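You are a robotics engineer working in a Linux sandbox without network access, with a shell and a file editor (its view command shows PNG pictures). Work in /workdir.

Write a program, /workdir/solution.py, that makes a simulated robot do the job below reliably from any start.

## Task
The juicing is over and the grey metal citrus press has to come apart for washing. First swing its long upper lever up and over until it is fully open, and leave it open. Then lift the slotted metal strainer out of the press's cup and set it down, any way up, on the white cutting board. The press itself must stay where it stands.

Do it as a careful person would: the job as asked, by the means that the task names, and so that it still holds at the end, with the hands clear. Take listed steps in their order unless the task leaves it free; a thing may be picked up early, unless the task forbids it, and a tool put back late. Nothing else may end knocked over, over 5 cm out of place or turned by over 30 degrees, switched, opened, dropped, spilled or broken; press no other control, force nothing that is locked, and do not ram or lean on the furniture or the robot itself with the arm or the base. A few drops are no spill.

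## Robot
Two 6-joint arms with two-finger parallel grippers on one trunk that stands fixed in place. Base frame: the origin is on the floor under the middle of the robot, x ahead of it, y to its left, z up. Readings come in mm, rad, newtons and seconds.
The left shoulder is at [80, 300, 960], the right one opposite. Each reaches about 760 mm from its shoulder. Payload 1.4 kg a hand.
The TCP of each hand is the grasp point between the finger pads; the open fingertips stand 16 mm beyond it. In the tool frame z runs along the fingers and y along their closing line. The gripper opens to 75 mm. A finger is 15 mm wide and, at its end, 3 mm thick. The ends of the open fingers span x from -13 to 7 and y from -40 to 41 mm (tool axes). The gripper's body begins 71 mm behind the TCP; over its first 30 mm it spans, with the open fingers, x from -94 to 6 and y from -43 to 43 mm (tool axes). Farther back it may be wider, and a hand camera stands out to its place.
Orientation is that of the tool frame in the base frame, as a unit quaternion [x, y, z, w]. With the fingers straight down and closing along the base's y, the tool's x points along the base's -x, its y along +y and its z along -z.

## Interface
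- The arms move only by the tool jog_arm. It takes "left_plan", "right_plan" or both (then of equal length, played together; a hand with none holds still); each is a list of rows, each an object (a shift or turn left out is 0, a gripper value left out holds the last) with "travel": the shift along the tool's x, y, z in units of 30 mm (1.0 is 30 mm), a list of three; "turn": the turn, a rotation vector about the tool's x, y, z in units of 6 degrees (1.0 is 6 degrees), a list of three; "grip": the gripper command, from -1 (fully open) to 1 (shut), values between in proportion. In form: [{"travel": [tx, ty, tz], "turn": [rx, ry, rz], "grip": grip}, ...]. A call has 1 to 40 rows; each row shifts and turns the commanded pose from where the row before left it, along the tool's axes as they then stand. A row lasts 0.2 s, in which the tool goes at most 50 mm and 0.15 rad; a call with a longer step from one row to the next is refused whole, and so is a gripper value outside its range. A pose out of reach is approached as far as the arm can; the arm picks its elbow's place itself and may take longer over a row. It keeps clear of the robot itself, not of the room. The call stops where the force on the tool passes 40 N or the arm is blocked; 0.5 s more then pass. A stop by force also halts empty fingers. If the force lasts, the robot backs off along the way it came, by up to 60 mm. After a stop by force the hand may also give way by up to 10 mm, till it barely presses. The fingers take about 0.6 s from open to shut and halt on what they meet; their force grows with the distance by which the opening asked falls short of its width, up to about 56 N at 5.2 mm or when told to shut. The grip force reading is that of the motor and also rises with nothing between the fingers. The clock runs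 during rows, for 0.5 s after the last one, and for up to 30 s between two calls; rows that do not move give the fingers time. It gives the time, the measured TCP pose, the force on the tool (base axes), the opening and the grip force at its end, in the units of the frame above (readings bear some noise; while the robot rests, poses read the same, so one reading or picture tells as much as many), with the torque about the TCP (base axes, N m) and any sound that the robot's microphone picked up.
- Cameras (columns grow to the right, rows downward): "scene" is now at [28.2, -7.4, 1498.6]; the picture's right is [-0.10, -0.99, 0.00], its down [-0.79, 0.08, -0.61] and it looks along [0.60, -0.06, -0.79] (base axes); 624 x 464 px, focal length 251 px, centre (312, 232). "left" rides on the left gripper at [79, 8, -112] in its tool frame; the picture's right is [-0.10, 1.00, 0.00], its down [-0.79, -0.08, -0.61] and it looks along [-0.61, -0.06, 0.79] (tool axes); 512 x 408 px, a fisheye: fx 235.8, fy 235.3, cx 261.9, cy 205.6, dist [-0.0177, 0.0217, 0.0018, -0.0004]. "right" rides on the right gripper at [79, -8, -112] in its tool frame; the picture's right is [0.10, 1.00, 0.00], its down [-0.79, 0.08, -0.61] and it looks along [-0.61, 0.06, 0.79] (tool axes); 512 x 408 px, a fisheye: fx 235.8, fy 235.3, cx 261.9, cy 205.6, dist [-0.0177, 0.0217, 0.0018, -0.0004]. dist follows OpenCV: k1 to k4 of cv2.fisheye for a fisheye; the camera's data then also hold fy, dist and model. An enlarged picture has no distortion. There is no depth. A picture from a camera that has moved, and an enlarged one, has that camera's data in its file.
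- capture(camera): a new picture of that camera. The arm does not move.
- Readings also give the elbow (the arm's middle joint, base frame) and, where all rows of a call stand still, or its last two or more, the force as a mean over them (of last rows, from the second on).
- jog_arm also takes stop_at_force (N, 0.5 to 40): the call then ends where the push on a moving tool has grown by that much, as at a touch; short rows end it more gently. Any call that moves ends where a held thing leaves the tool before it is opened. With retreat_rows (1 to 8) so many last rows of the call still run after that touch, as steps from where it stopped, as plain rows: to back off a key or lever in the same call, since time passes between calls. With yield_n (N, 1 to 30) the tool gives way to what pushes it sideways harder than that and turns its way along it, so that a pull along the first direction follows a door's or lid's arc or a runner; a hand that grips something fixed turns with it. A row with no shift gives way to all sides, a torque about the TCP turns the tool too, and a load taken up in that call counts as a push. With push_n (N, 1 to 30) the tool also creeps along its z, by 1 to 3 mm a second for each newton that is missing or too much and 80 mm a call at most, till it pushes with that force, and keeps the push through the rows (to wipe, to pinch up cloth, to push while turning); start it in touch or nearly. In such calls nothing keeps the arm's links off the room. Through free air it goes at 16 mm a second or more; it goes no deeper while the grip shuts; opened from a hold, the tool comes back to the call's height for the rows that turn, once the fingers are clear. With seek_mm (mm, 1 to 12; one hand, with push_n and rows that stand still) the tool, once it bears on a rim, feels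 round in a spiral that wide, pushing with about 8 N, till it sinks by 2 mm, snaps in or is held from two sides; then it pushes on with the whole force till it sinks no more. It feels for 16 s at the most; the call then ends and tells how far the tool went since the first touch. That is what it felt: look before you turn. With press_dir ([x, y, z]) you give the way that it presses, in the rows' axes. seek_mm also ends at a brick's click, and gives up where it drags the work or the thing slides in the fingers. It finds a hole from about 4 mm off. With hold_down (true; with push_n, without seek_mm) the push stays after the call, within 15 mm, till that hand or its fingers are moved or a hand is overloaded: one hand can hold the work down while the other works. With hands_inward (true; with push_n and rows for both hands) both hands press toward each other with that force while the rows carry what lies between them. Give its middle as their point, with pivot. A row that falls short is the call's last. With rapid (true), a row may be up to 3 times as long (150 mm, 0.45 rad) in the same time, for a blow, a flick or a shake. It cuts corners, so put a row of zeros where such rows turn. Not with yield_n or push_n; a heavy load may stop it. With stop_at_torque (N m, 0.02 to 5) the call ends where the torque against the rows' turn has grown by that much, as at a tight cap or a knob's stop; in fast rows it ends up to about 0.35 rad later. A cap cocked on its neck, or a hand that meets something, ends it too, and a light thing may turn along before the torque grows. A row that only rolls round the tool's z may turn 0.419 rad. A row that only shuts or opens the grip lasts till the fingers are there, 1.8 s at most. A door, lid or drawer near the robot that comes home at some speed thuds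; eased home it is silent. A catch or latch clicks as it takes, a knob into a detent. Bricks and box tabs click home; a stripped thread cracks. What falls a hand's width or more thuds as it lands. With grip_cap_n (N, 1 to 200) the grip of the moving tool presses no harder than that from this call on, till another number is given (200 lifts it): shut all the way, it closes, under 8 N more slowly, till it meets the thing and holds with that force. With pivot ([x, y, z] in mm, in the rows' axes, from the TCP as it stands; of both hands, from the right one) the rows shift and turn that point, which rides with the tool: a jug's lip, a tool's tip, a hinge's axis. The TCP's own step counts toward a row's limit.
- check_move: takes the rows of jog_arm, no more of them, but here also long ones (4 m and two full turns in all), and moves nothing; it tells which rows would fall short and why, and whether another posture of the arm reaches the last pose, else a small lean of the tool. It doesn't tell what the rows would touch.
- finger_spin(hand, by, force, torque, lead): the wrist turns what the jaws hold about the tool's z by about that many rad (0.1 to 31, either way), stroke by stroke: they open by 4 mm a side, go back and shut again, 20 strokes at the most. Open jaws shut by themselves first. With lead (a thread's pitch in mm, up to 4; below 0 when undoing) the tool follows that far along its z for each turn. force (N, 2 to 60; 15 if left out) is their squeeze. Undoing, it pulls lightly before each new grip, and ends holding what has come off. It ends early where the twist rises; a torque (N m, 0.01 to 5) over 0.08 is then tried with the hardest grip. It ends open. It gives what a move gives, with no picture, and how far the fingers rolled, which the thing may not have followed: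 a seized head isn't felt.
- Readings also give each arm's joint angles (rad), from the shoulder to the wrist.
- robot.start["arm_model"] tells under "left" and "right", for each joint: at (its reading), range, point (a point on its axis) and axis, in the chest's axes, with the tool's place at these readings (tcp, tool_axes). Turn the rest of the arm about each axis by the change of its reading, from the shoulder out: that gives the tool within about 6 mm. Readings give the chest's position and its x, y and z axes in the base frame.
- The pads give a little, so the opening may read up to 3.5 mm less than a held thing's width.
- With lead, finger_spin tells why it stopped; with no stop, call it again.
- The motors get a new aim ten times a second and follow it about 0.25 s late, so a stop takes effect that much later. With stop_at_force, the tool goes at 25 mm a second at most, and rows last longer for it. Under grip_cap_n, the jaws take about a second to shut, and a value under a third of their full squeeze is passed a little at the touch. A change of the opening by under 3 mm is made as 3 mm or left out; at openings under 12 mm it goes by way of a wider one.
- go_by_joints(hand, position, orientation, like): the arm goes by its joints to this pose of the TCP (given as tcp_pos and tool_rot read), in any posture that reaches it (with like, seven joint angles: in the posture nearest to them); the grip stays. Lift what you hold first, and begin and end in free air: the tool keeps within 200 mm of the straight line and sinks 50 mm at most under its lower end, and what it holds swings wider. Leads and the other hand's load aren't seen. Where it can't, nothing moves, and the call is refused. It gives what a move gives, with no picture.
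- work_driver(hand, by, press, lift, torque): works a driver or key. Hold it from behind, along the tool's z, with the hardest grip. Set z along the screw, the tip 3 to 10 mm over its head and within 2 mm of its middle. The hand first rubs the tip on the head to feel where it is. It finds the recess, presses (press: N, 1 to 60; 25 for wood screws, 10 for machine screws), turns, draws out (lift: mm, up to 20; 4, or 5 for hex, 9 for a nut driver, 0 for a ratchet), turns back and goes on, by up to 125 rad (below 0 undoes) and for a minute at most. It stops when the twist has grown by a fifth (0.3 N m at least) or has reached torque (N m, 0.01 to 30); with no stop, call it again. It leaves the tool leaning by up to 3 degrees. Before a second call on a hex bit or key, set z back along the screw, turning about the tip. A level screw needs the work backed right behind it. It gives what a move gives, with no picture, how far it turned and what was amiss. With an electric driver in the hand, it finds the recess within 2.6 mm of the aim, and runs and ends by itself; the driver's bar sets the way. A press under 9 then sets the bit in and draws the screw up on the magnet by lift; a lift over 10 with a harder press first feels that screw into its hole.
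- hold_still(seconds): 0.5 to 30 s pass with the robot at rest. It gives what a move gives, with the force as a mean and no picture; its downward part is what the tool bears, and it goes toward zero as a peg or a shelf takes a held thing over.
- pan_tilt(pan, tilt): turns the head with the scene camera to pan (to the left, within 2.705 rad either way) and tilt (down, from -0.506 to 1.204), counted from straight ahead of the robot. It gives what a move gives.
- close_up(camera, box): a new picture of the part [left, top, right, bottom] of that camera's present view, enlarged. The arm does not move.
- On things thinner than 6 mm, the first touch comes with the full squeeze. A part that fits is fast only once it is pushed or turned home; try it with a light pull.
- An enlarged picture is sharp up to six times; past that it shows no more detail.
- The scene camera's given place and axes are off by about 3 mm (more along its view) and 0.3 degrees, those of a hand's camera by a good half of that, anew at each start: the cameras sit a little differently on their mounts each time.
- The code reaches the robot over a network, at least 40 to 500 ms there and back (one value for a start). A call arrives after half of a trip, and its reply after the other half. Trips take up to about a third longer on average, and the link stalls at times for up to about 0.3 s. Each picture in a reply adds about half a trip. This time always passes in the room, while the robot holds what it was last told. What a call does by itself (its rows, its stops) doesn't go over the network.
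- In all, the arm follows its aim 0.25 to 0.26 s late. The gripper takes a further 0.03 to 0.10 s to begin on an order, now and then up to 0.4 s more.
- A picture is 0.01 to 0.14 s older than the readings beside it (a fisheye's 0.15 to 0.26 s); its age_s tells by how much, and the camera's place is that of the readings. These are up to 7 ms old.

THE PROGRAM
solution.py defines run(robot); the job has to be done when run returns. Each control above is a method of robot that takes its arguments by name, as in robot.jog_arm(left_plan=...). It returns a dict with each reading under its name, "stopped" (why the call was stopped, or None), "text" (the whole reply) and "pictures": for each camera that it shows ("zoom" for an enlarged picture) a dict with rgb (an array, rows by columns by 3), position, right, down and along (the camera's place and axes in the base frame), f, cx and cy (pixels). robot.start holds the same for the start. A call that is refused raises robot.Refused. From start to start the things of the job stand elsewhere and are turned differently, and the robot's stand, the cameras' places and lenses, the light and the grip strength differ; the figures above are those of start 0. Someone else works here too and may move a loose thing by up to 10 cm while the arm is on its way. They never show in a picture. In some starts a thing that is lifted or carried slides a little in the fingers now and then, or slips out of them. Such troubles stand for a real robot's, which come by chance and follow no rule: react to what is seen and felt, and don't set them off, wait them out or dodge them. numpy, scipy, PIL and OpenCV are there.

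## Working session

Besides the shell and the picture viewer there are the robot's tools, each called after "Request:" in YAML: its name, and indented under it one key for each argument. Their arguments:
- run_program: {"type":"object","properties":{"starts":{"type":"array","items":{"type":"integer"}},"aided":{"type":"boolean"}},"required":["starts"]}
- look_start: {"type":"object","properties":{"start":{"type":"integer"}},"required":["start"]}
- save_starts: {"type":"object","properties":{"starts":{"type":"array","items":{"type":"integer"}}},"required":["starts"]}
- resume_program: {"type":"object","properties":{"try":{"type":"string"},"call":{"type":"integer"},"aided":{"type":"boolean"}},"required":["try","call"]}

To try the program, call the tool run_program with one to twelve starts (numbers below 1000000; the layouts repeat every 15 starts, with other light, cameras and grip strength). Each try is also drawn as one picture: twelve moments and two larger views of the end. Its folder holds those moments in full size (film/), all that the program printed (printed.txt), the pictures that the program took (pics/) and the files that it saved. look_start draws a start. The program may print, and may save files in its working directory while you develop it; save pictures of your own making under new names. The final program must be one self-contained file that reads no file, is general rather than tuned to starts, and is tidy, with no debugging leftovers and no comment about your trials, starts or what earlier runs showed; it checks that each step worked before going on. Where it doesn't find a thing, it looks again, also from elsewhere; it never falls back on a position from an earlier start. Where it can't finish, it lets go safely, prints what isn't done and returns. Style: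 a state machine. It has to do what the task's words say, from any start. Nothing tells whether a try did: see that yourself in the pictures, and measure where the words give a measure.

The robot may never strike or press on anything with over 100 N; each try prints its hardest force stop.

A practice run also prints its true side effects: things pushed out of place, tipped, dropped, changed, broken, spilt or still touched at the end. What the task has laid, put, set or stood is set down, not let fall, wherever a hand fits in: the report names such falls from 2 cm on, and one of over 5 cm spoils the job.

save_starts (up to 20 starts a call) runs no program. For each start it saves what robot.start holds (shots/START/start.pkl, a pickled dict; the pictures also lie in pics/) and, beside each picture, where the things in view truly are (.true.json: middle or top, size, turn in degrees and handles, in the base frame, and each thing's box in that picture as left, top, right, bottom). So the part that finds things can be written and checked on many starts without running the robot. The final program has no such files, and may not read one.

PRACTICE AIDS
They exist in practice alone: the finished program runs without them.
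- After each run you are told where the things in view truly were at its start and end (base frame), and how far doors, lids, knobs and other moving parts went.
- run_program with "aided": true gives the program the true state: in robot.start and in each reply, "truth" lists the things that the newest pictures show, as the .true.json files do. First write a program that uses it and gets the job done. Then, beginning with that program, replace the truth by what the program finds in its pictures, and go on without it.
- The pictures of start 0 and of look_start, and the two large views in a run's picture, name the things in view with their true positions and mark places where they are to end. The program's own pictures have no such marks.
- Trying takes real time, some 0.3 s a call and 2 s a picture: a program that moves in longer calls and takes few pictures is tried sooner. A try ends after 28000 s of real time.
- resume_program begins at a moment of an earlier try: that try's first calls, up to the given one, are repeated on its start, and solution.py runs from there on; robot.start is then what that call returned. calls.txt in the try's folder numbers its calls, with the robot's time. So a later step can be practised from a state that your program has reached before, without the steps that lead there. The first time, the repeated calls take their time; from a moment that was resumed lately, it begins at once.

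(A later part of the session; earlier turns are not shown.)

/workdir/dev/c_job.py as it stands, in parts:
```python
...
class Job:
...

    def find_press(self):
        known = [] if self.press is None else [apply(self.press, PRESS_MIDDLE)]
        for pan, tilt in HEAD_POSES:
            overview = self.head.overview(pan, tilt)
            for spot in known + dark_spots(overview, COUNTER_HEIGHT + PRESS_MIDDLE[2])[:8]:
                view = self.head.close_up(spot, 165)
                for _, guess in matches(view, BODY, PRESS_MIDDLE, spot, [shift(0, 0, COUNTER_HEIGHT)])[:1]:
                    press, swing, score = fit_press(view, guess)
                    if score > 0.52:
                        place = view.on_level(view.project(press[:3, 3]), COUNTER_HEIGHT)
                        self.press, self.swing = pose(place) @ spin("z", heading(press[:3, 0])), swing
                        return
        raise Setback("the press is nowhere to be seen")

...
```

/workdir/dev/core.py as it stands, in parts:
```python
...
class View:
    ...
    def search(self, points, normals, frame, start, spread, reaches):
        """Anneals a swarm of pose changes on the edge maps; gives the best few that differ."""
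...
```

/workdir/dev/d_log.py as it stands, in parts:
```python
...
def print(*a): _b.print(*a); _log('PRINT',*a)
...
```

Request:
run_program:
  starts: [3,0,2]
  aided: true

```text
start 3: the program ran to its end; ended at 114 s after 63 calls; force stops 0; side effects: none; picture: runs/017_start3/film.png
truly, at the start (base frame, mm): citrus press lever middle [576.0, 65.0, 994.0], turned to 143.0 degrees (shut 143.0, open 0.0); slotted strainer middle [578.0, 73.0, 962.0], turned 63.0 degrees; board top [560.0, -324.0, 921.0], turned 90.0 degrees; seasoning sachet middle [474.0, 270.0, 915.0], turned -140.0 degrees; lemon half middle [480.0, -324.0, 937.0]; right front ring knob middle [190.0, 477.0, 840.0], turned to 0.0 degrees (shut 0.0, open 180.0); lemon middle [500.0, -414.0, 949.0], turned 120.0 degrees; plastic board middle [560.0, -324.0, 915.0], turned 90.0 degrees; dark blue dishcloth middle [504.0, 487.0, 919.0], its own corners [[648.0, 481.0, 914.0], [532.0, 625.0, 916.0], [368.0, 490.0, 913.0], [474.0, 356.0, 918.0]], 82% lying open; avocado chunk middle [581.0, 275.0, 932.0]; avocado chunk middle [584.0, 310.0, 936.0]; tomato piece middle [591.0, 266.0, 944.0]; tablespoon middle [574.0, 265.0, 972.0], turned -11.0 degrees; avocado chunk middle [600.0, 348.0, 934.0]; avocado chunk middle [611.0, 284.0, 937.0]; tomato piece middle [609.0, 273.0, 953.0]
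truly, at the end (base frame, mm): citrus press lever middle [612.0, 143.0, 1040.0], turned to -0.0 degrees (shut 143.0, open 0.0); slotted strainer middle [523.0, -221.0, 955.0], turned -169.0 degrees; board top [560.0, -324.0, 921.0], turned 90.0 degrees; seasoning sachet middle [474.0, 270.0, 915.0], turned -140.0 degrees; right front ring knob middle [190.0, 477.0, 840.0], turned to 0.0 degrees (shut 0.0, open 180.0); dark blue dishcloth middle [504.0, 487.0, 919.0], its own corners [[648.0, 481.0, 914.0], [532.0, 625.0, 916.0], [368.0, 490.0, 913.0], [474.0, 356.0, 918.0]], 82% lying open; lemon middle [500.0, -414.0, 949.0], turned 120.0 degrees; lemon half middle [480.0, -324.0, 937.0]; avocado chunk middle [584.0, 310.0, 936.0]; tomato piece middle [608.0, 353.0, 959.0]; avocado chunk middle [600.0, 348.0, 934.0]; avocado chunk middle [581.0, 275.0, 932.0]; tablespoon middle [574.0, 265.0, 972.0], turned -11.0 degrees; tomato piece middle [614.0, 336.0, 961.0]; tomato piece middle [612.0, 292.0, 955.0]; tomato piece middle [626.0, 352.0, 964.0]
truly, parts that move: citrus press lever turns from 143 (shut) to 0 (open) degrees: 143 at the start, -0 to 143 on the way, -0 at the end; right front ring knob turns from 0 (shut) to 180 (open) degrees: 0 at the start, 0 to 0 on the way, 0 at the end; bowl cupboard drawer slides from 0 (shut) to 380 (open) mm: 0 at the start, 0 to 0 on the way, 0 at the end
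The lever is open and the strainer lies on the board.

start 0: the program ran to its end; ended at 115 s after 72 calls; force stops 0; side effects: none; picture: runs/017_start0/film.png
truly, at the start (base frame, mm): citrus press lever middle [576.0, 115.0, 994.0], turned to 143.0 degrees (shut 143.0, open 0.0); slotted strainer middle [578.0, 123.0, 962.0], turned 63.0 degrees; board top [550.0, -287.0, 921.0], turned 1.0 degrees; seasoning sachet middle [474.0, 320.0, 915.0], turned -140.0 degrees; lemon half middle [461.0, -348.0, 930.0]; lemon middle [459.0, -228.0, 949.0], turned 31.0 degrees; right front ring knob middle [190.0, 527.0, 840.0], turned to 0.0 degrees (shut 0.0, open 180.0); plastic board middle [550.0, -287.0, 915.0], turned 1.0 degrees; avocado chunk middle [581.0, 325.0, 932.0]; avocado chunk middle [584.0, 360.0, 936.0]; tomato piece middle [591.0, 316.0, 944.0]; tablespoon middle [574.0, 315.0, 972.0], turned -11.0 degrees; lemon half middle [549.0, -207.0, 937.0]; tomato piece middle [609.0, 323.0, 953.0]; dark blue dishcloth middle [504.0, 537.0, 919.0], its own corners [[648.0, 531.0, 914.0], [532.0, 675.0, 916.0], [368.0, 540.0, 913.0], [474.0, 406.0, 918.0]], 82% lying open; avocado chunk middle [611.0, 334.0, 937.0]
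truly, at the end (base frame, mm): citrus press lever middle [618.0, 197.0, 1040.0], turned to -0.0 degrees (shut 143.0, open 0.0); slotted strainer middle [608.0, -325.0, 955.0], turned -177.0 degrees; board top [550.0, -287.0, 921.0], turned 1.0 degrees; seasoning sachet middle [474.0, 320.0, 915.0], turned -140.0 degrees; lemon half middle [461.0, -348.0, 930.0]; right front ring knob middle [190.0, 527.0, 840.0], turned to 0.0 degrees (shut 0.0, open 180.0); dark blue dishcloth middle [504.0, 537.0, 919.0], its own corners [[648.0, 531.0, 914.0], [532.0, 675.0, 916.0], [368.0, 540.0, 913.0], [474.0, 406.0, 918.0]], 82% lying open; avocado chunk middle [584.0, 360.0, 936.0]; tablespoon middle [574.0, 315.0, 972.0], turned -11.0 degrees; avocado chunk middle [581.0, 325.0, 932.0]; tomato piece middle [608.0, 403.0, 959.0]; avocado chunk middle [600.0, 398.0, 934.0]; tomato piece middle [614.0, 386.0, 961.0]; tomato piece middle [621.0, 416.0, 963.0]; avocado chunk middle [611.0, 334.0, 937.0]; tomato piece middle [626.0, 402.0, 964.0]
truly, parts that move: citrus press lever turns from 143 (shut) to 0 (open) degrees: 143 at the start, -0 to 143 on the way, -0 at the end; right front ring knob turns from 0 (shut) to 180 (open) degrees: 0 at the start, 0 to 0 on the way, 0 at the end; bowl cupboard drawer slides from 0 (shut) to 380 (open) mm: 0 at the start, 0 to 0 on the way, 0 at the end
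The lever is open and the strainer lies on the board.

start 2: the program ran to its end; ended at 118 s after 64 calls; force stops 0; side effects: none; picture: runs/017_start2/film.png
truly, at the start (base frame, mm): citrus press lever middle [526.0, 165.0, 994.0], turned to 143.0 degrees (shut 143.0, open 0.0); slotted strainer middle [528.0, 173.0, 962.0], turned 63.0 degrees; board top [442.0, -252.0, 921.0], turned 90.0 degrees; seasoning sachet middle [424.0, 370.0, 915.0], turned -140.0 degrees; lemon middle [382.0, -342.0, 949.0], turned 120.0 degrees; lemon half middle [362.0, -252.0, 937.0]; tablespoon middle [524.0, 365.0, 972.0], turned -11.0 degrees; avocado chunk middle [531.0, 375.0, 932.0]; avocado chunk middle [534.0, 410.0, 936.0]; citrus press middle [509.0, 131.0, 960.0], turned 63.0 degrees; tomato piece middle [562.0, 392.0, 955.0]; avocado chunk middle [561.0, 384.0, 937.0]; peeled avocado half middle [578.0, 348.0, 929.0]; lemon half middle [502.0, -342.0, 930.0]; tomato piece middle [564.0, 436.0, 961.0]; tomato piece middle [572.0, 417.0, 954.0]
truly, at the end (base frame, mm): citrus press lever middle [566.0, 245.0, 1040.0], turned to -0.0 degrees (shut 143.0, open 0.0); slotted strainer middle [390.0, -159.0, 955.0], turned -156.0 degrees; board top [442.0, -252.0, 921.0], turned 90.0 degrees; seasoning sachet middle [424.0, 370.0, 915.0], turned -140.0 degrees; lemon middle [382.0, -342.0, 949.0], turned 120.0 degrees; tablespoon middle [524.0, 365.0, 972.0], turned -11.0 degrees; avocado chunk middle [531.0, 375.0, 932.0]; lemon half middle [362.0, -252.0, 937.0]; avocado chunk middle [534.0, 410.0, 936.0]; tomato piece middle [558.0, 453.0, 959.0]; tomato piece middle [564.0, 436.0, 961.0]; avocado chunk middle [561.0, 384.0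, 937.0]; avocado chunk middle [550.0, 448.0, 934.0]; tomato piece middle [572.0, 417.0, 954.0]; serving bowl middle [510.0, -605.0, 960.0], turned 90.0 degrees; dark blue dishcloth middle [454.0, 587.0, 919.0], its own corners [[598.0, 581.0, 914.0], [482.0, 725.0, 916.0], [318.0, 590.0, 913.0], [424.0, 456.0, 918.0]], 82% lying open
truly, parts that move: citrus press lever turns from 143 (shut) to 0 (open) degrees: 143 at the start, -0 to 143 on the way, -0 at the end; bowl cupboard drawer slides from 0 (shut) to 380 (open) mm: 0 at the start, 0 to 0 on the way, 0 at the end
The lever is open and the strainer lies on the board.
```

```bash
cd /workdir/dev; cat > sm.sh <<'E'
#!/bin/bash
# sm.sh RUN...: one-paragraph summary of each run
for r in "$@"; do echo "### $r"; python - "$r" <<'P'
import sys,re
out=[]
for l in open(f'/workdir/runs/{sys.argv[1]}/log.txt'):
    l=l.rstrip()
    if l.startswith('=='):
        n=l.split()[1]
        if n not in('find_press',): out.append('\n'+n+'('+re.search(r'state (\d+)',l).group(1)+')')
    elif l.startswith('   fit'): out.append('.'+re.search(r'sc \d\.(\d+)',l).group(1))
    elif l.startswith('   TIP'): out.append('T'+re.sub(r'\s+',' ',l[7:]).replace('[ ','['))
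    elif l.startswith('   tip'): pass
    elif l.startswith('   '): out.append(re.sub(r'\s+',' ',l.strip()).replace('[ ','['))
    elif l.startswith('PRINT') or 'SOUND' in l: out.append('<<'+l[:130]+'>>')
    elif re.search(r' 3r ',l) and 'right' in l and float(l.split('gap ')[1].split()[0])<16: out.append('gap'+l.split('gap ')[1].split()[0])
print(' '.join(out).replace(' .','.').strip())
P
done
E
chmod +x sm.sh; ./sm.sh 017_start3 017_start0 017_start2
```

```text
### 017_start3
.71.62 
survey(0).33.33.32.33.30.26.72.73.32.32 press [602.1 109. 910. ] -117.2 swing 0 
fork_lever(2).76.68.72 
swing_lever(3) 
survey(4).39.40.72.72 press [601.1 109.9 910. ] -115.1 swing 143 board [564. -324. 921.] 90 
watch_hook(6).67.64.72 seat [-0.1 -0. 0.4] [0. 0. -0.] 
reach_hook(7).54 T[151.7 4.7 144. ].52 T[114.8 1.4 91.1].55.83 T[89.2 2. 80.4].63.94 T[78.3 -0.5 74.9].56.85 T[71.6 -0.3 72. ] 
pinch_hook(8) gap11.1 gap10.5 
lift_out(9).58.65.67.69.70.65.36 in hand: tip [72.9 0.7 72.3] flat dip 107.4 side 0.7 
carry(10).76.77.77.76.76.76.31 in hand: tip [72.8 0.3 73.6] flat dip 105.6 side 0.8 board [564. -324. 921.] 90 spot [519. -224. 921.] 
set_down(11).72.73.76.75.75.34.33 in hand: tip [72.1 0. 71.7] flat dip 104.0 side 0.3 
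survey(12).39.38.71.72 press [597.4 107.1 910. ] -115.7 swing 143 
find_strainer(14).66.66.42.40.30.33 strainer [524.4 -225.4 954.8] back -78 <<PRINT The lever is open and the strainer lies on the board.>> board [564. -324. 921.] 90
### 017_start0
.73.61 
survey(0).29.29.22.23.72.72.32.33 press [601.9 163.2 910. ] -117.4 swing 0 
fork_lever(2).79.69.70 
swing_lever(3) 
survey(4).37.39.69.70 press [602. 163.9 910. ] -117.2 swing 143 board [548. -288. 921.] 0 
watch_hook(6).70.66.80 seat [0.1 -0. 0.2] [0. 0. 0.] 
reach_hook(7).57 T[146.1 5.9 135.5].55 T[109.6 0.4 94.4].55.88 T[91.3 -3. 79.2].54.89 T[77.1 0.3 76.4].61.91 T[70.7 2. 70. ].53.87 T[70.6 -1.3 75.6].62.91 T[70.8 -2.2 71.3].59.90 T[70.9 -1.5 71.6] 
pinch_hook(8) gap9.0 gap8.5 
lift_out(9).66.68.71.71.68.64.33 in hand: tip [71.6 0.3 69.9] flat dip 110.4 side 0.2 
carry(10).77.77.73.78.72.73.25 in hand: tip [72.8 0.2 70.9] flat dip 111.3 side 0.5 board [548. -288. 921.] 0 spot [578. -323. 921.] 
set_down(11).77.77.78.76.75.75.21 in hand: tip [72.4 0.2 71.2] flat dip 111.7 side 0.1 
survey(12).37.37.68.69 press [602.9 165.5 910. ] -117.1 swing 143 
find_strainer(14).61.61.36.32.29.33 strainer [605.5 -326.4 956.7] back -85 <<PRINT The lever is open and the strainer lies on the board.>> board [548. -288. 921.] 0
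### 017_start2
.72.65 
survey(0).17.17.15.15.19.18.71.71.34.34 press [550.9 210. 910. ] -117.4 swing 0 
fork_lever(2).75.68.71 
swing_lever(3) 
survey(4).44.44.73.73 press [550.9 210.6 910. ] -117.3 swing 143 board [440. -252. 921.] 90 
watch_hook(6).71.67.78 seat [0.2 -0. 0.3] [0. 0. 0.] 
reach_hook(7).55 T[153.6 14.6 132.4].50 T[112.7 1.7 85.2].52.85 T[88.1 1.7 83. ].64.91 T[77.6 -1.7 73.5].54.48 T[68.7 1.4 75.5].66.89 T[71.8 1.4 71.6] 
pinch_hook(8) gap10.3 gap9.9 
lift_out(9).68.70.71.70.68.43.33 in hand: tip [72. 1.2 71.9] flat dip 113.1 side 1.1 
carry(10).73.74.74.73.74.73.27 in hand: tip [73.5 0.7 72.5] flat dip 109.8 side 0.9 board [440. -252. 921.] 90 spot [395. -152. 921.] 
set_down(11).73.72.73.73.73.73.29 in hand: tip [73.6 0.9 69.9] flat dip 106.9 side 0.2 
survey(12).44.43.72.72 press [550.4 209.9 910. ] -117.1 swing 143 
find_strainer(14).61.61.41.46.35.34 strainer [388.2 -163.5 955.9] back -65 <<PRINT The lever is open and the strainer lies on the board.>> board [440. -252. 921.] 90
```

View /workdir/runs/017_start0/film.png

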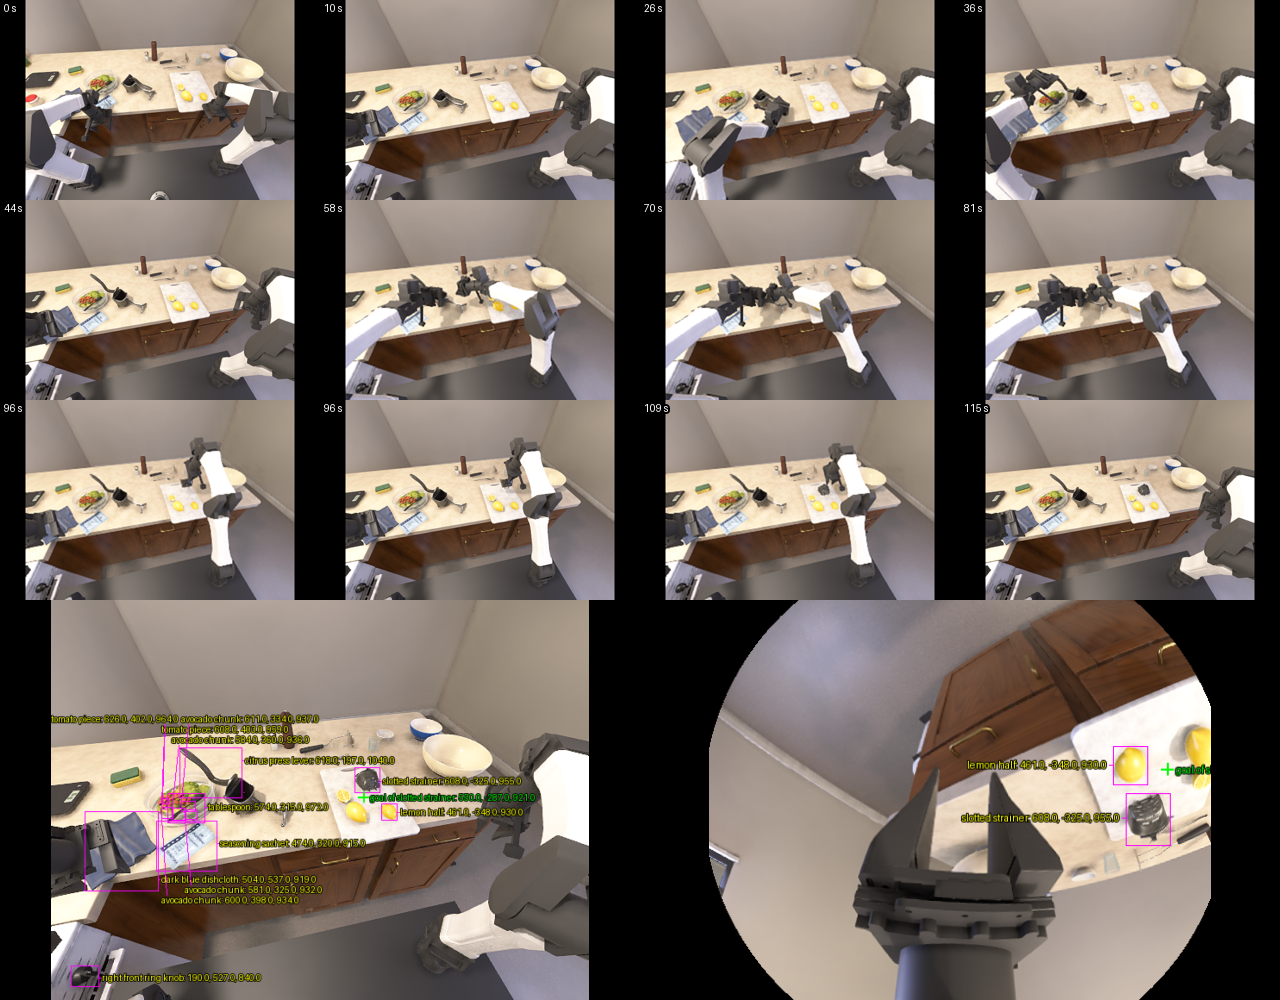

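Request:
run_program:
  starts: [36,38,39,40,41,42,43,44,31,35]
  aided: true

```text
start 36: the program ran to its end; ended at 104 s after 63 calls; force stops 0; side effects: none; picture: runs/018_start36/film.png
truly, at the start (base frame, mm): citrus press lever middle [526.0, 115.0, 994.0], turned to 143.0 degrees (shut 143.0, open 0.0); slotted strainer middle [528.0, 123.0, 962.0], turned 63.0 degrees; board top [549.0, -326.0, 921.0], turned -72.0 degrees; seasoning sachet middle [424.0, 320.0, 915.0], turned -140.0 degrees; lemon half middle [464.0, -259.0, 930.0]; avocado chunk middle [531.0, 325.0, 932.0]; tomato piece middle [541.0, 316.0, 944.0]; plastic board middle [549.0, -326.0, 915.0], turned -72.0 degrees; tablespoon middle [524.0, 315.0, 972.0], turned -11.0 degrees; avocado chunk middle [534.0, 360.0, 936.0]; citrus press middle [509.0, 81.0, 960.0], turned 63.0 degrees; tomato piece middle [559.0, 323.0, 953.0]; avocado chunk middle [561.0, 334.0, 937.0]; tomato piece middle [562.0, 342.0, 955.0]; peeled avocado half middle [578.0, 298.0, 929.0]; lemon middle [578.0, -222.0, 949.0], turned -42.0 degrees
truly, at the end (base frame, mm): citrus press lever middle [567.0, 195.0, 1040.0], turned to -0.0 degrees (shut 143.0, open 0.0); slotted strainer middle [530.0, -357.0, 955.0], turned -179.0 degrees; board top [549.0, -326.0, 921.0], turned -72.0 degrees; seasoning sachet middle [424.0, 320.0, 915.0], turned -140.0 degrees; dark blue dishcloth middle [454.0, 537.0, 919.0], its own corners [[598.0, 531.0, 914.0], [482.0, 675.0, 916.0], [318.0, 540.0, 913.0], [424.0, 406.0, 918.0]], 82% lying open; avocado chunk middle [534.0, 360.0, 936.0]; tablespoon middle [524.0, 315.0, 972.0], turned -11.0 degrees; avocado chunk middle [531.0,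 325.0, 932.0]; tomato piece middle [541.0, 316.0, 944.0]; tomato piece middle [558.0, 403.0, 959.0]; avocado chunk middle [550.0, 398.0, 934.0]; tomato piece middle [564.0, 386.0, 961.0]; tomato piece middle [562.0, 342.0, 955.0]; tomato piece middle [559.0, 323.0, 953.0]; tomato piece middle [571.0, 416.0, 963.0]; tomato piece middle [572.0, 367.0, 954.0]
truly, parts that move: citrus press lever turns from 143 (shut) to 0 (open) degrees: 143 at the start, -0 to 143 on the way, -0 at the end; bowl cupboard drawer slides from 0 (shut) to 380 (open) mm: 0 at the start, 0 to 0 on the way, 0 at the end
The lever is open and the strainer lies on the board.

start 38: the program ran to its end; ended at 520 s after 288 calls; force stops 0; side effects: none; picture: runs/018_start38/film.png
truly, at the start (base frame, mm): citrus press lever middle [526.0, 65.0, 994.0], turned to 143.0 degrees (shut 143.0, open 0.0); slotted strainer middle [528.0, 73.0, 962.0], turned 63.0 degrees; board top [459.0, -380.0, 921.0], turned 90.0 degrees; seasoning sachet middle [424.0, 270.0, 915.0], turned -140.0 degrees; lemon middle [399.0, -470.0, 949.0], turned 120.0 degrees; lemon half middle [379.0, -380.0, 937.0]; avocado chunk middle [531.0, 275.0, 932.0]; avocado chunk middle [534.0, 310.0, 936.0]; tablespoon middle [524.0, 265.0, 972.0], turned -11.0 degrees; tomato piece middle [541.0, 266.0, 944.0]; dark blue dishcloth middle [454.0, 487.0, 919.0], its own corners [[598.0, 481.0, 914.0], [482.0, 625.0, 916.0], [318.0, 490.0, 913.0], [424.0, 356.0, 918.0]], 82% lying open; plastic board middle [459.0, -380.0, 915.0], turned 90.0 degrees; avocado chunk middle [550.0, 348.0, 934.0]; tomato piece middle [562.0, 292.0, 955.0]; tomato piece middle [558.0, 353.0, 959.0]; tomato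 piece middle [564.0, 336.0, 961.0]
truly, at the end (base frame, mm): citrus press lever middle [567.0, 145.0, 1040.0], turned to -0.0 degrees (shut 143.0, open 0.0); slotted strainer middle [528.0, 73.0, 962.0], turned 63.0 degrees; board top [459.0, -380.0, 921.0], turned 90.0 degrees; lemon middle [399.0, -470.0, 949.0], turned 120.0 degrees; lemon half middle [379.0, -380.0, 937.0]; seasoning sachet middle [424.0, 270.0, 915.0], turned -140.0 degrees; dark blue dishcloth middle [454.0, 487.0, 919.0], its own corners [[598.0, 481.0, 914.0], [482.0, 625.0, 916.0], [318.0, 490.0, 913.0], [424.0, 356.0, 918.0]], 82% lying open; plastic board middle [459.0, -380.0, 915.0], turned 90.0 degrees; avocado chunk middle [534.0, 310.0, 936.0]; tomato piece middle [558.0, 353.0, 959.0]; avocado chunk middle [550.0, 348.0, 934.0]; tablespoon middle [524.0, 265.0, 972.0], turned -11.0 degrees; tomato piece middle [564.0, 336.0, 961.0]; avocado chunk middle [531.0, 275.0, 932.0]; right front ring knob middle [140.0, 477.0, 840.0], turned to 0.0 degrees (shut 0.0, open 180.0); tomato piece middle [571.0, 366.0, 963.0]
truly, parts that move: citrus press lever turns from 143 (shut) to 0 (open) degrees: 143 at the start, -0 to 143 on the way, -0 at the end; bowl cupboard drawer slides from 0 (shut) to 380 (open) mm: 0 at the start, 0 to 0 on the way, 0 at the end; pepper mill head turns from 0 (shut) to 360 (open) degrees: 0 at the start, 0 to 0 on the way, 0 at the end; right front ring knob turns from 0 (shut) to 180 (open) degrees: 0 at the start, 0 to 0 on the way, 0 at the end
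watch_hook: the strainer is not in the cup
watch_hook: the strainer is not in the cup
pick_up: the strainer lies out of reach
watch_hook: the strainer is not in the cup
pick_up: the strainer lies out of reach
watch_hook: the strainer is not in the cup
watch_hook: the strainer is not in the cup
watch_hook: the strainer is not in the cup
pick_up: the strainer lies out of reach
Not done: the strainer has not been seen lying on the board.

start 39: the program ran to its end; ended at 181 s after 100 calls; force stops 0; side effects: none; picture: runs/018_start39/film.png
truly, at the start (base frame, mm): citrus press lever middle [576.0, 115.0, 994.0], turned to 143.0 degrees (shut 143.0, open 0.0); slotted strainer middle [578.0, 123.0, 962.0], turned 63.0 degrees; board top [526.0, -299.0, 921.0], turned -77.0 degrees; lemon half middle [447.0, -225.0, 930.0]; seasoning sachet middle [474.0, 320.0, 915.0], turned -140.0 degrees; plastic board middle [526.0, -299.0, 915.0], turned -77.0 degrees; right front ring knob middle [190.0, 527.0, 840.0], turned to 0.0 degrees (shut 0.0, open 180.0); avocado chunk middle [581.0, 325.0, 932.0]; lemon middle [564.0, -198.0, 949.0], turned -47.0 degrees; avocado chunk middle [584.0, 360.0, 936.0]; tomato piece middle [591.0, 316.0, 944.0]; tablespoon middle [574.0, 315.0, 972.0], turned -11.0 degrees; lemon half middle [604.0, -281.0, 937.0]; dark blue dishcloth middle [504.0, 537.0, 919.0], its own corners [[648.0, 531.0, 914.0], [532.0, 675.0, 916.0], [368.0, 540.0, 913.0], [474.0, 406.0, 918.0]], 82% lying open; tomato piece middle [609.0, 323.0, 953.0]; avocado chunk middle [611.0, 334.0, 937.0]
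truly, at the end (base frame, mm): citrus press lever middle [617.0, 196.0, 1040.0], turned to -0.0 degrees (shut 143.0, open 0.0); slotted strainer middle [510.0, -347.0, 955.0], turned 178.0 degrees; board top [526.0, -299.0, 921.0], turned -77.0 degrees; seasoning sachet middle [474.0, 320.0, 915.0], turned -140.0 degrees; right front ring knob middle [190.0, 527.0, 840.0], turned to 0.0 degrees (shut 0.0, open 180.0); dark blue dishcloth middle [504.0, 537.0, 919.0], its own corners [[648.0, 531.0, 914.0], [532.0, 675.0, 916.0], [368.0, 540.0, 913.0], [474.0, 406.0, 918.0]], 82% lying open; avocado chunk middle [584.0, 360.0, 936.0]; tablespoon middle [574.0, 315.0, 972.0], turned -11.0 degrees; avocado chunk middle [581.0, 325.0, 932.0]; right rear ring knob middle [125.0, 527.0, 840.0], turned to 0.0 degrees (shut 0.0, open 180.0); tomato piece middle [608.0, 403.0, 959.0]; avocado chunk middle [600.0, 398.0, 934.0]; tomato piece middle [614.0, 386.0, 961.0]; tomato piece middle [621.0, 416.0, 963.0]; avocado chunk middle [611.0, 334.0, 937.0]; tomato piece middle [626.0, 402.0, 964.0]
truly, parts that move: citrus press lever turns from 143 (shut) to 0 (open) degrees: 143 at the start, -0 to 143 on the way, -0 at the end; right front ring knob turns from 0 (shut) to 180 (open) degrees: 0 at the start, 0 to 0 on the way, 0 at the end; bowl cupboard drawer slides from 0 (shut) to 380 (open) mm: 0 at the start, 0 to 0 on the way, 0 at the end; right rear ring knob turns from 0 (shut) to 180 (open) degrees: 0 at the start, 0 to 0 on the way, 0 at the end
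The lever is open and the strainer lies on the board.

start 40: the program ran to its end; ended at 113 s after 65 calls; force stops 0; side effects: none; picture: runs/018_start40/film.png
truly, at the start (base frame, mm): citrus press lever middle [526.0, 65.0, 994.0], turned to 143.0 degrees (shut 143.0, open 0.0); slotted strainer middle [528.0, 73.0, 962.0], turned 63.0 degrees; board top [553.0, -391.0, 921.0], turned 82.0 degrees; right front ring knob middle [140.0, 477.0, 840.0], turned to 0.0 degrees (shut 0.0, open 180.0); lemon half middle [474.0, -380.0, 937.0]; dark blue dishcloth middle [454.0, 487.0, 919.0], its own corners [[598.0, 481.0, 914.0], [482.0, 625.0, 916.0], [318.0, 490.0, 913.0], [424.0, 356.0, 918.0]], 82% lying open; right rear ring knob middle [75.0, 477.0, 840.0], turned to 0.0 degrees (shut 0.0, open 180.0); plastic board middle [553.0, -391.0, 915.0], turned 82.0 degrees; lemon middle [481.0, -472.0, 949.0], turned 112.0 degrees; seasoning sachet middle [424.0, 270.0, 915.0], turned -140.0 degrees; bowl cupboard drawer middle [575.0, -197.0, 747.0], slid to 0.0 (shut 0.0, open 380.0); avocado chunk middle [550.0, 348.0, 934.0]; tomato piece middle [558.0, 353.0, 959.0]; avocado chunk middle [534.0, 310.0, 936.0]; tomato piece middle [564.0, 336.0, 961.0]; dial middle [480.0, 710.0, 958.0], turned to 0.0 degrees (shut 0.0, open 355.0)
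truly, at the end (base frame, mm): citrus press lever middle [567.0, 146.0, 1040.0], turned to -0.0 degrees (shut 143.0, open 0.0); slotted strainer middle [523.0, -279.0, 955.0], turned -180.0 degrees; board top [553.0, -391.0, 921.0], turned 82.0 degrees; seasoning sachet middle [424.0, 270.0, 915.0], turned -140.0 degrees; dark blue dishcloth middle [454.0, 487.0, 919.0], its own corners [[598.0, 481.0, 914.0], [482.0, 625.0, 916.0], [318.0, 490.0, 913.0], [424.0, 356.0, 918.0]], 82% lying open; lemon middle [481.0, -472.0, 949.0], turned 112.0 degrees; lemon half middle [474.0, -380.0, 937.0]; avocado chunk middle [534.0, 310.0, 936.0]; tomato piece middle [558.0, 353.0, 959.0]; avocado chunk middle [550.0, 348.0, 934.0]; tablespoon middle [524.0, 265.0, 972.0], turned -11.0 degrees; avocado chunk middle [531.0, 275.0, 932.0]; tomato piece middle [564.0, 336.0, 961.0]; tomato piece middle [571.0, 366.0, 963.0]; tomato piece middle [576.0, 352.0, 964.0]; tomato piece middle [562.0, 292.0, 955.0]
truly, parts that move: citrus press lever turns from 143 (shut) to 0 (open) degrees: 143 at the start, -0 to 143 on the way, -0 at the end; right front ring knob turns from 0 (shut) to 180 (open) degrees: 0 at the start, 0 to 0 on the way, 0 at the end; right rear ring knob turns from 0 (shut) to 180 (open) degrees: 0 at the start, 0 to 0 on the way, 0 at the end; bowl cupboard drawer slides from 0 (shut) to 380 (open) mm: 0 at the start, 0 to 0 on the way, 0 at the end; dial turns from 0 (shut) to 355 (open) degrees: 0 at the start, 0 to 0 on the way, 0 at the end
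The lever is open and the strainer lies on the board.

start 41: the program ran to its end; ended at 102 s after 62 calls; force stops 0; side effects: none; picture: runs/018_start41/film.png
truly, at the start (base frame, mm): citrus press lever middle [526.0, 65.0, 994.0], turned to 143.0 degrees (shut 143.0, open 0.0); slotted strainer middle [528.0, 73.0, 962.0], turned 63.0 degrees; board top [542.0, -359.0, 921.0], turned 107.0 degrees; seasoning sachet middle [424.0, 270.0, 915.0], turned -140.0 degrees; lemon half middle [466.0, -382.0, 937.0]; avocado chunk middle [531.0, 275.0, 932.0]; avocado chunk middle [534.0, 310.0, 936.0]; dark blue dishcloth middle [454.0, 487.0, 919.0], its own corners [[598.0, 481.0, 914.0], [482.0, 625.0, 916.0], [318.0, 490.0, 913.0], [424.0, 356.0, 918.0]], 82% lying open; tomato piece middle [541.0, 266.0, 944.0]; tablespoon middle [524.0, 265.0, 972.0], turned -11.0 degrees; avocado chunk middle [550.0, 348.0, 934.0]; avocado chunk middle [561.0, 284.0, 937.0]; tomato piece middle [559.0, 273.0, 953.0]; tomato piece middle [562.0, 292.0, 955.0]; tomato piece middle [558.0, 353.0, 959.0]; tomato piece middle [564.0, 336.0, 961.0]
truly, at the end (base frame, mm): citrus press lever middle [567.0, 146.0, 1040.0], turned to -0.0 degrees (shut 143.0, open 0.0); slotted strainer middle [533.0, -272.0, 955.0], turned 173.0 degrees; board top [542.0, -359.0, 921.0], turned 107.0 degrees; seasoning sachet middle [424.0, 270.0, 915.0], turned -140.0 degrees; dark blue dishcloth middle [454.0, 487.0, 919.0], its own corners [[598.0, 481.0, 914.0], [482.0, 625.0, 916.0], [318.0, 490.0, 913.0], [424.0, 356.0, 918.0]], 82% lying open; lemon half middle [466.0, -382.0, 937.0]; avocado chunk middle [534.0, 310.0, 936.0]; lemon middle [511.0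, -462.0, 949.0], turned 137.0 degrees; tomato piece middle [558.0, 353.0, 959.0]; avocado chunk middle [550.0, 348.0, 934.0]; tomato piece middle [564.0, 336.0, 961.0]; tablespoon middle [524.0, 265.0, 972.0], turned -11.0 degrees; avocado chunk middle [531.0, 275.0, 932.0]; tomato piece middle [571.0, 366.0, 963.0]; tomato piece middle [576.0, 352.0, 964.0]; tomato piece middle [562.0, 292.0, 955.0]
truly, parts that move: citrus press lever turns from 143 (shut) to 0 (open) degrees: 143 at the start, -0 to 143 on the way, -0 at the end; bowl cupboard drawer slides from 0 (shut) to 380 (open) mm: 0 at the start, 0 to 0 on the way, 0 at the end
The lever is open and the strainer lies on the board.

start 42: the program ran to its end; ended at 114 s after 69 calls; force stops 0; side effects: none; picture: runs/018_start42/film.png
truly, at the start (base frame, mm): citrus press lever middle [526.0, 65.0, 994.0], turned to 143.0 degrees (shut 143.0, open 0.0); slotted strainer middle [528.0, 73.0, 962.0], turned 63.0 degrees; board top [544.0, -387.0, 921.0], turned 174.0 degrees; right front ring knob middle [140.0, 477.0, 840.0], turned to 0.0 degrees (shut 0.0, open 180.0); dark blue dishcloth middle [454.0, 487.0, 919.0], its own corners [[598.0, 481.0, 914.0], [482.0, 625.0, 916.0], [318.0, 490.0, 913.0], [424.0, 356.0, 918.0]], 82% lying open; right rear ring knob middle [75.0, 477.0, 840.0], turned to 0.0 degrees (shut 0.0, open 180.0); plastic board middle [544.0, -387.0, 915.0], turned 174.0 degrees; seasoning sachet middle [424.0, 270.0, 915.0], turned -140.0 degrees; bowl cupboard drawer middle [575.0, -197.0, 747.0], slid to 0.0 (shut 0.0, open 380.0); lemon half middle [535.0, -466.0, 937.0]; avocado chunk middle [550.0, 348.0, 934.0]; tomato piece middle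 [558.0, 353.0, 959.0]; avocado chunk middle [534.0, 310.0, 936.0]; lemon half middle [640.0, -338.0, 930.0]; dial middle [480.0, 710.0, 958.0], turned to 0.0 degrees (shut 0.0, open 355.0); avocado chunk middle [574.0, 377.0, 930.0]
truly, at the end (base frame, mm): citrus press lever middle [568.0, 146.0, 1040.0], turned to -0.0 degrees (shut 143.0, open 0.0); slotted strainer middle [484.0, -332.0, 955.0], turned 168.0 degrees; board top [544.0, -387.0, 921.0], turned 174.0 degrees; seasoning sachet middle [424.0, 270.0, 915.0], turned -140.0 degrees; dark blue dishcloth middle [454.0, 487.0, 919.0], its own corners [[598.0, 481.0, 914.0], [482.0, 625.0, 916.0], [318.0, 490.0, 913.0], [424.0, 356.0, 918.0]], 82% lying open; avocado chunk middle [534.0, 310.0, 936.0]; tomato piece middle [558.0, 353.0, 959.0]; avocado chunk middle [550.0, 348.0, 934.0]; tablespoon middle [524.0, 265.0, 972.0], turned -11.0 degrees; avocado chunk middle [531.0, 275.0, 932.0]; tomato piece middle [564.0, 336.0, 961.0]; right front ring knob middle [140.0, 477.0, 840.0], turned to 0.0 degrees (shut 0.0, open 180.0); tomato piece middle [576.0, 352.0, 964.0]; avocado chunk middle [561.0, 284.0, 937.0]; avocado chunk middle [574.0, 377.0, 930.0]; lemon half middle [535.0, -466.0, 937.0]
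truly, parts that move: citrus press lever turns from 143 (shut) to 0 (open) degrees: 143 at the start, -0 to 143 on the way, -0 at the end; right front ring knob turns from 0 (shut) to 180 (open) degrees: 0 at the start, 0 to 0 on the way, 0 at the end; right rear ring knob turns from 0 (shut) to 180 (open) degrees: 0 at the start, 0 to 0 on the way, 0 at the end; bowl cupboard drawer slides from 0 (shut) to 380 (open) mm: 0 at the start, 0 to 0 on the way, 0 at the end; dial turns from 0 (shut) to 355 (open) degrees: 0 at the start, 0 to 0 on the way, 0 at the end
The lever is open and the strainer lies on the board.

start 43: the program ran to its end; ended at 541 s after 275 calls; force stops 0; side effects: none; picture: runs/018_start43/film.png
truly, at the start (base frame, mm): citrus press lever middle [526.0, 65.0, 994.0], turned to 143.0 degrees (shut 143.0, open 0.0); slotted strainer middle [528.0, 73.0, 962.0], turned 63.0 degrees; board top [540.0, -359.0, 921.0], turned -67.0 degrees; seasoning sachet middle [424.0, 270.0, 915.0], turned -140.0 degrees; lemon half middle [450.0, -300.0, 930.0]; avocado chunk middle [531.0, 275.0, 932.0]; avocado chunk middle [534.0, 310.0, 936.0]; dark blue dishcloth middle [454.0, 487.0, 919.0], its own corners [[598.0, 481.0, 914.0], [482.0, 625.0, 916.0], [318.0, 490.0, 913.0], [424.0, 356.0, 918.0]], 82% lying open; tomato piece middle [541.0, 266.0, 944.0]; tablespoon middle [524.0, 265.0, 972.0], turned -11.0 degrees; avocado chunk middle [550.0, 348.0, 934.0]; avocado chunk middle [561.0, 284.0, 937.0]; tomato piece middle [559.0, 273.0, 953.0]; tomato piece middle [562.0, 292.0, 955.0]; plastic board middle [540.0, -359.0, 915.0], turned -67.0 degrees; tomato piece middle [558.0, 353.0, 959.0]
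truly, at the end (base frame, mm): citrus press lever middle [566.0, 145.0, 1040.0], turned to -0.0 degrees (shut 143.0, open 0.0); slotted strainer middle [516.0, -404.0, 955.0], turned 167.0 degrees; board top [540.0, -359.0, 921.0], turned -67.0 degrees; seasoning sachet middle [424.0, 270.0, 915.0], turned -140.0 degrees; dark blue dishcloth middle [454.0, 487.0, 919.0], its own corners [[598.0, 481.0, 914.0], [482.0, 625.0, 916.0], [318.0, 490.0, 913.0], [424.0, 356.0, 918.0]], 82% lying open; avocado chunk middle [534.0, 310.0, 936.0]; tomato piece middle [558.0, 353.0, 959.0]; lemon half middle [450.0, -300.0, 930.0]; avocado chunk middle [550.0, 348.0, 934.0]; tomato piece middle [564.0, 336.0, 961.0]; tablespoon middle [524.0, 265.0, 972.0], turned -11.0 degrees; tomato piece middle [571.0, 366.0, 963.0]; avocado chunk middle [531.0, 275.0, 932.0]; tomato piece middle [576.0, 352.0, 964.0]; tomato piece middle [562.0, 292.0, 955.0]; tomato piece middle [572.0, 317.0, 954.0]
truly, parts that move: citrus press lever turns from 143 (shut) to 0 (open) degrees: 143 at the start, -0 to 143 on the way, -0 at the end; bowl cupboard drawer slides from 0 (shut) to 380 (open) mm: 0 at the start, 0 to 0 on the way, 0 at the end; right front ring knob turns from 0 (shut) to 180 (open) degrees: 0 at the start, 0 to 0 on the way, 0 at the end
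watch_hook: the strainer is not in the cup
watch_hook: the strainer is not in the cup
watch_hook: the strainer is not in the cup
watch_hook: the strainer is not in the cup
watch_hook: the strainer is not in the cup
Not done: the strainer has not been seen lying on the board.

start 44: the program ran to its end; ended at 207 s after 102 calls; force stops 0; side effects: none; picture: runs/018_start44/film.png
truly, at the start (base frame, mm): citrus press lever middle [526.0, 65.0, 994.0], turned to 143.0 degrees (shut 143.0, open 0.0); slotted strainer middle [528.0, 73.0, 962.0], turned 63.0 degrees; board top [521.0, -397.0, 921.0], turned 97.0 degrees; right front ring knob middle [140.0, 477.0, 840.0], turned to 0.0 degrees (shut 0.0, open 180.0); lemon half middle [442.0, -406.0, 937.0]; dark blue dishcloth middle [454.0, 487.0, 919.0], its own corners [[598.0, 481.0, 914.0], [482.0, 625.0, 916.0], [318.0, 490.0, 913.0], [424.0, 356.0, 918.0]], 82% lying open; right rear ring knob middle [75.0, 477.0, 840.0], turned to 0.0 degrees (shut 0.0, open 180.0); plastic board middle [521.0, -397.0, 915.0], turned 97.0 degrees; seasoning sachet middle [424.0, 270.0, 915.0], turned -140.0 degrees; lemon middle [472.0, -493.0, 949.0], turned 127.0 degrees; bowl cupboard drawer middle [575.0, -197.0, 747.0], slid to 0.0 (shut 0.0, open 380.0); avocado chunk middle [550.0, 348.0, 934.0]; tomato piece middle [558.0, 353.0, 959.0]; avocado chunk middle [534.0, 310.0, 936.0]; tomato piece middle [571.0, 366.0, 963.0]; dial middle [480.0, 710.0, 958.0], turned to 0.0 degrees (shut 0.0, open 355.0)
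truly, at the end (base frame, mm): citrus press lever middle [565.0, 144.0, 1040.0], turned to -0.0 degrees (shut 143.0, open 0.0); slotted strainer middle [469.0, -312.0, 936.0], turned -175.0 degrees; board top [521.0, -397.0, 921.0], turned 97.0 degrees; seasoning sachet middle [424.0, 270.0, 915.0], turned -140.0 degrees; lemon half middle [442.0, -406.0, 937.0]; lemon middle [472.0, -493.0, 949.0], turned 127.0 degrees; dark blue dishcloth middle [454.0, 487.0, 919.0], its own corners [[598.0, 481.0, 914.0], [482.0, 625.0, 916.0], [318.0, 490.0, 913.0], [424.0, 356.0, 918.0]], 82% lying open; avocado chunk middle [534.0, 310.0, 936.0]; tomato piece middle [558.0, 353.0, 959.0]; avocado chunk middle [550.0, 348.0, 934.0]; tablespoon middle [524.0, 265.0, 972.0], turned -11.0 degrees; tomato piece middle [564.0, 336.0, 961.0]; avocado chunk middle [531.0, 275.0, 932.0]; tomato piece middle [571.0, 366.0, 963.0]; right front ring knob middle [140.0, 477.0, 840.0], turned to 0.0 degrees (shut 0.0, open 180.0); tomato piece middle [576.0, 352.0, 964.0]
truly, parts that move: citrus press lever turns from 143 (shut) to 0 (open) degrees: 143 at the start, -0 to 143 on the way, -0 at the end; right front ring knob turns from 0 (shut) to 180 (open) degrees: 0 at the start, 0 to 0 on the way, 0 at the end; right rear ring knob turns from 0 (shut) to 180 (open) degrees: 0 at the start, 0 to 0 on the way, 0 at the end; bowl cupboard drawer slides from 0 (shut) to 380 (open) mm: 0 at the start, 0 to 0 on the way, 0 at the end; dial turns from 0 (shut) to 355 (open) degrees: 0 at the start, 0 to 0 on the way, 0 at the end
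lift_out: the right arm: stopped in row 21 (right hand): the held thing left the tool; the commanded pose is now the measured one
watch_hook: the strainer is not in the cup
The lever is open and the strainer lies on the board.

start 31: the program ran to its end; ended at 199 s after 104 calls; force stops 0; side effects: none; picture: runs/018_start31/film.png
truly, at the start (base frame, mm): citrus press lever middle [526.0, 65.0, 994.0], turned to 143.0 degrees (shut 143.0, open 0.0); slotted strainer middle [528.0, 73.0, 962.0], turned 63.0 degrees; board top [474.0, -292.0, 921.0], turned -95.0 degrees; seasoning sachet middle [424.0, 270.0, 915.0], turned -140.0 degrees; avocado chunk middle [531.0, 275.0, 932.0]; tablespoon middle [524.0, 265.0, 972.0], turned -11.0 degrees; avocado chunk middle [534.0, 310.0, 936.0]; tomato piece middle [541.0, 266.0, 944.0]; dark blue dishcloth middle [454.0, 487.0, 919.0], its own corners [[598.0, 481.0, 914.0], [482.0, 625.0, 916.0], [318.0, 490.0, 913.0], [424.0, 356.0, 918.0]], 82% lying open; avocado chunk middle [550.0, 348.0, 934.0]; tomato piece middle [562.0, 292.0, 955.0]; tomato piece middle [558.0, 353.0, 959.0]; tomato piece middle [564.0, 336.0, 961.0]; avocado chunk middle [561.0, 284.0, 937.0]; tomato piece middle [572.0, 317.0, 954.0]; tomato piece middle [571.0, 366.0, 963.0]
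truly, at the end (base frame, mm): citrus press lever middle [567.0, 146.0, 1040.0], turned to -0.0 degrees (shut 143.0, open 0.0); slotted strainer middle [429.0, -336.0, 955.0], turned 177.0 degrees; board top [474.0, -292.0, 921.0], turned -95.0 degrees; seasoning sachet middle [424.0, 270.0, 915.0], turned -140.0 degrees; dark blue dishcloth middle [454.0, 487.0, 919.0], its own corners [[598.0, 481.0, 914.0], [482.0, 625.0, 916.0], [318.0, 490.0, 913.0], [424.0, 356.0, 918.0]], 82% lying open; avocado chunk middle [534.0, 310.0, 936.0]; tomato piece middle [558.0, 353.0, 959.0]; avocado chunk middle [550.0, 348.0, 934.0]; tablespoon middle [524.0, 265.0, 972.0], turned -11.0 degrees; avocado chunk middle [531.0, 275.0, 932.0]; tomato piece middle [564.0, 336.0, 961.0]; tomato piece middle [571.0, 366.0, 963.0]; right front ring knob middle [140.0, 477.0, 840.0], turned to 0.0 degrees (shut 0.0, open 180.0); tomato piece middle [576.0, 352.0, 964.0]; tomato piece middle [562.0, 292.0, 955.0]; tomato piece middle [572.0, 317.0, 954.0]
truly, parts that move: citrus press lever turns from 143 (shut) to 0 (open) degrees: 143 at the start, -0 to 143 on the way, -0 at the end; right front ring knob turns from 0 (shut) to 180 (open) degrees: 0 at the start, 0 to 0 on the way, 0 at the end; bowl cupboard drawer slides from 0 (shut) to 380 (open) mm: 0 at the start, 0 to 0 on the way, 0 at the end
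lift_out: the right arm: stopped in row 13 (right hand): the held thing left the tool; the commanded pose is now the measured one
The lever is open and the strainer lies on the board.

start 35: the program ran to its end; ended at 184 s after 107 calls; force stops 0; side effects: none; picture: runs/018_start35/film.png
truly, at the start (base frame, mm): citrus press lever middle [626.0, 65.0, 994.0], turned to 143.0 degrees (shut 143.0, open 0.0); slotted strainer middle [628.0, 73.0, 962.0], turned 63.0 degrees; board top [575.0, -328.0, 921.0], turned -102.0 degrees; seasoning sachet middle [524.0, 270.0, 915.0], turned -140.0 degrees; avocado chunk middle [631.0, 275.0, 932.0]; right front ring knob middle [240.0, 477.0, 840.0], turned to 0.0 degrees (shut 0.0, open 180.0); avocado chunk middle [634.0, 310.0, 936.0]; dark blue dishcloth middle [554.0, 487.0, 919.0], its own corners [[698.0, 481.0, 914.0], [582.0, 625.0, 916.0], [418.0, 490.0, 913.0], [524.0, 356.0, 918.0]], 82% lying open; lemon half middle [534.0, -228.0, 930.0]; tomato piece middle [641.0, 266.0, 944.0]; avocado chunk middle [650.0, 348.0, 934.0]; tablespoon middle [624.0, 265.0, 972.0], turned -11.0 degrees; avocado chunk middle [661.0, 284.0, 937.0]; tomato piece middle [662.0, 292.0, 955.0]; plastic board middle [575.0, -328.0, 915.0], turned -102.0 degrees; tomato piece middle [658.0, 353.0, 959.0]
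truly, at the end (base frame, mm): citrus press lever middle [666.0, 145.0, 1040.0], turned to -0.0 degrees (shut 143.0, open 0.0); slotted strainer middle [535.0, -388.0, 955.0], turned 168.0 degrees; board top [575.0, -328.0, 921.0], turned -102.0 degrees; right front ring knob middle [240.0, 477.0, 840.0], turned to 0.0 degrees (shut 0.0, open 180.0); seasoning sachet middle [524.0, 270.0, 915.0], turned -140.0 degrees; dark blue dishcloth middle [554.0, 487.0, 919.0], its own corners [[698.0, 481.0, 914.0], [582.0, 625.0, 916.0], [418.0, 490.0, 913.0], [524.0, 356.0, 918.0]], 82% lying open; avocado chunk middle [634.0, 310.0, 936.0]; avocado chunk middle [631.0, 275.0, 932.0]; tablespoon middle [624.0, 265.0, 972.0], turned -11.0 degrees; avocado chunk middle [650.0, 348.0, 934.0]; tomato piece middle [641.0, 266.0, 944.0]; tomato piece middle [671.0, 366.0, 963.0]; plastic board middle [575.0, -328.0, 915.0], turned -102.0 degrees; tomato piece middle [662.0, 292.0, 955.0]; tomato piece middle [659.0, 273.0, 953.0]; avocado chunk middle [661.0, 284.0, 937.0]
truly, parts that move: citrus press lever turns from 143 (shut) to 0 (open) degrees: 143 at the start, -0 to 143 on the way, -0 at the end; right front ring knob turns from 0 (shut) to 180 (open) degrees: 0 at the start, 0 to 0 on the way, 0 at the end; bowl cupboard drawer slides from 0 (shut) to 380 (open) mm: 0 at the start, 0 to 0 on the way, 0 at the end; right rear ring knob turns from 0 (shut) to 180 (open) degrees: 0 at the start, 0 to 0 on the way, 0 at the end
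watch_hook: the strainer is not in the cup
The lever is open and the strainer lies on the board.
```

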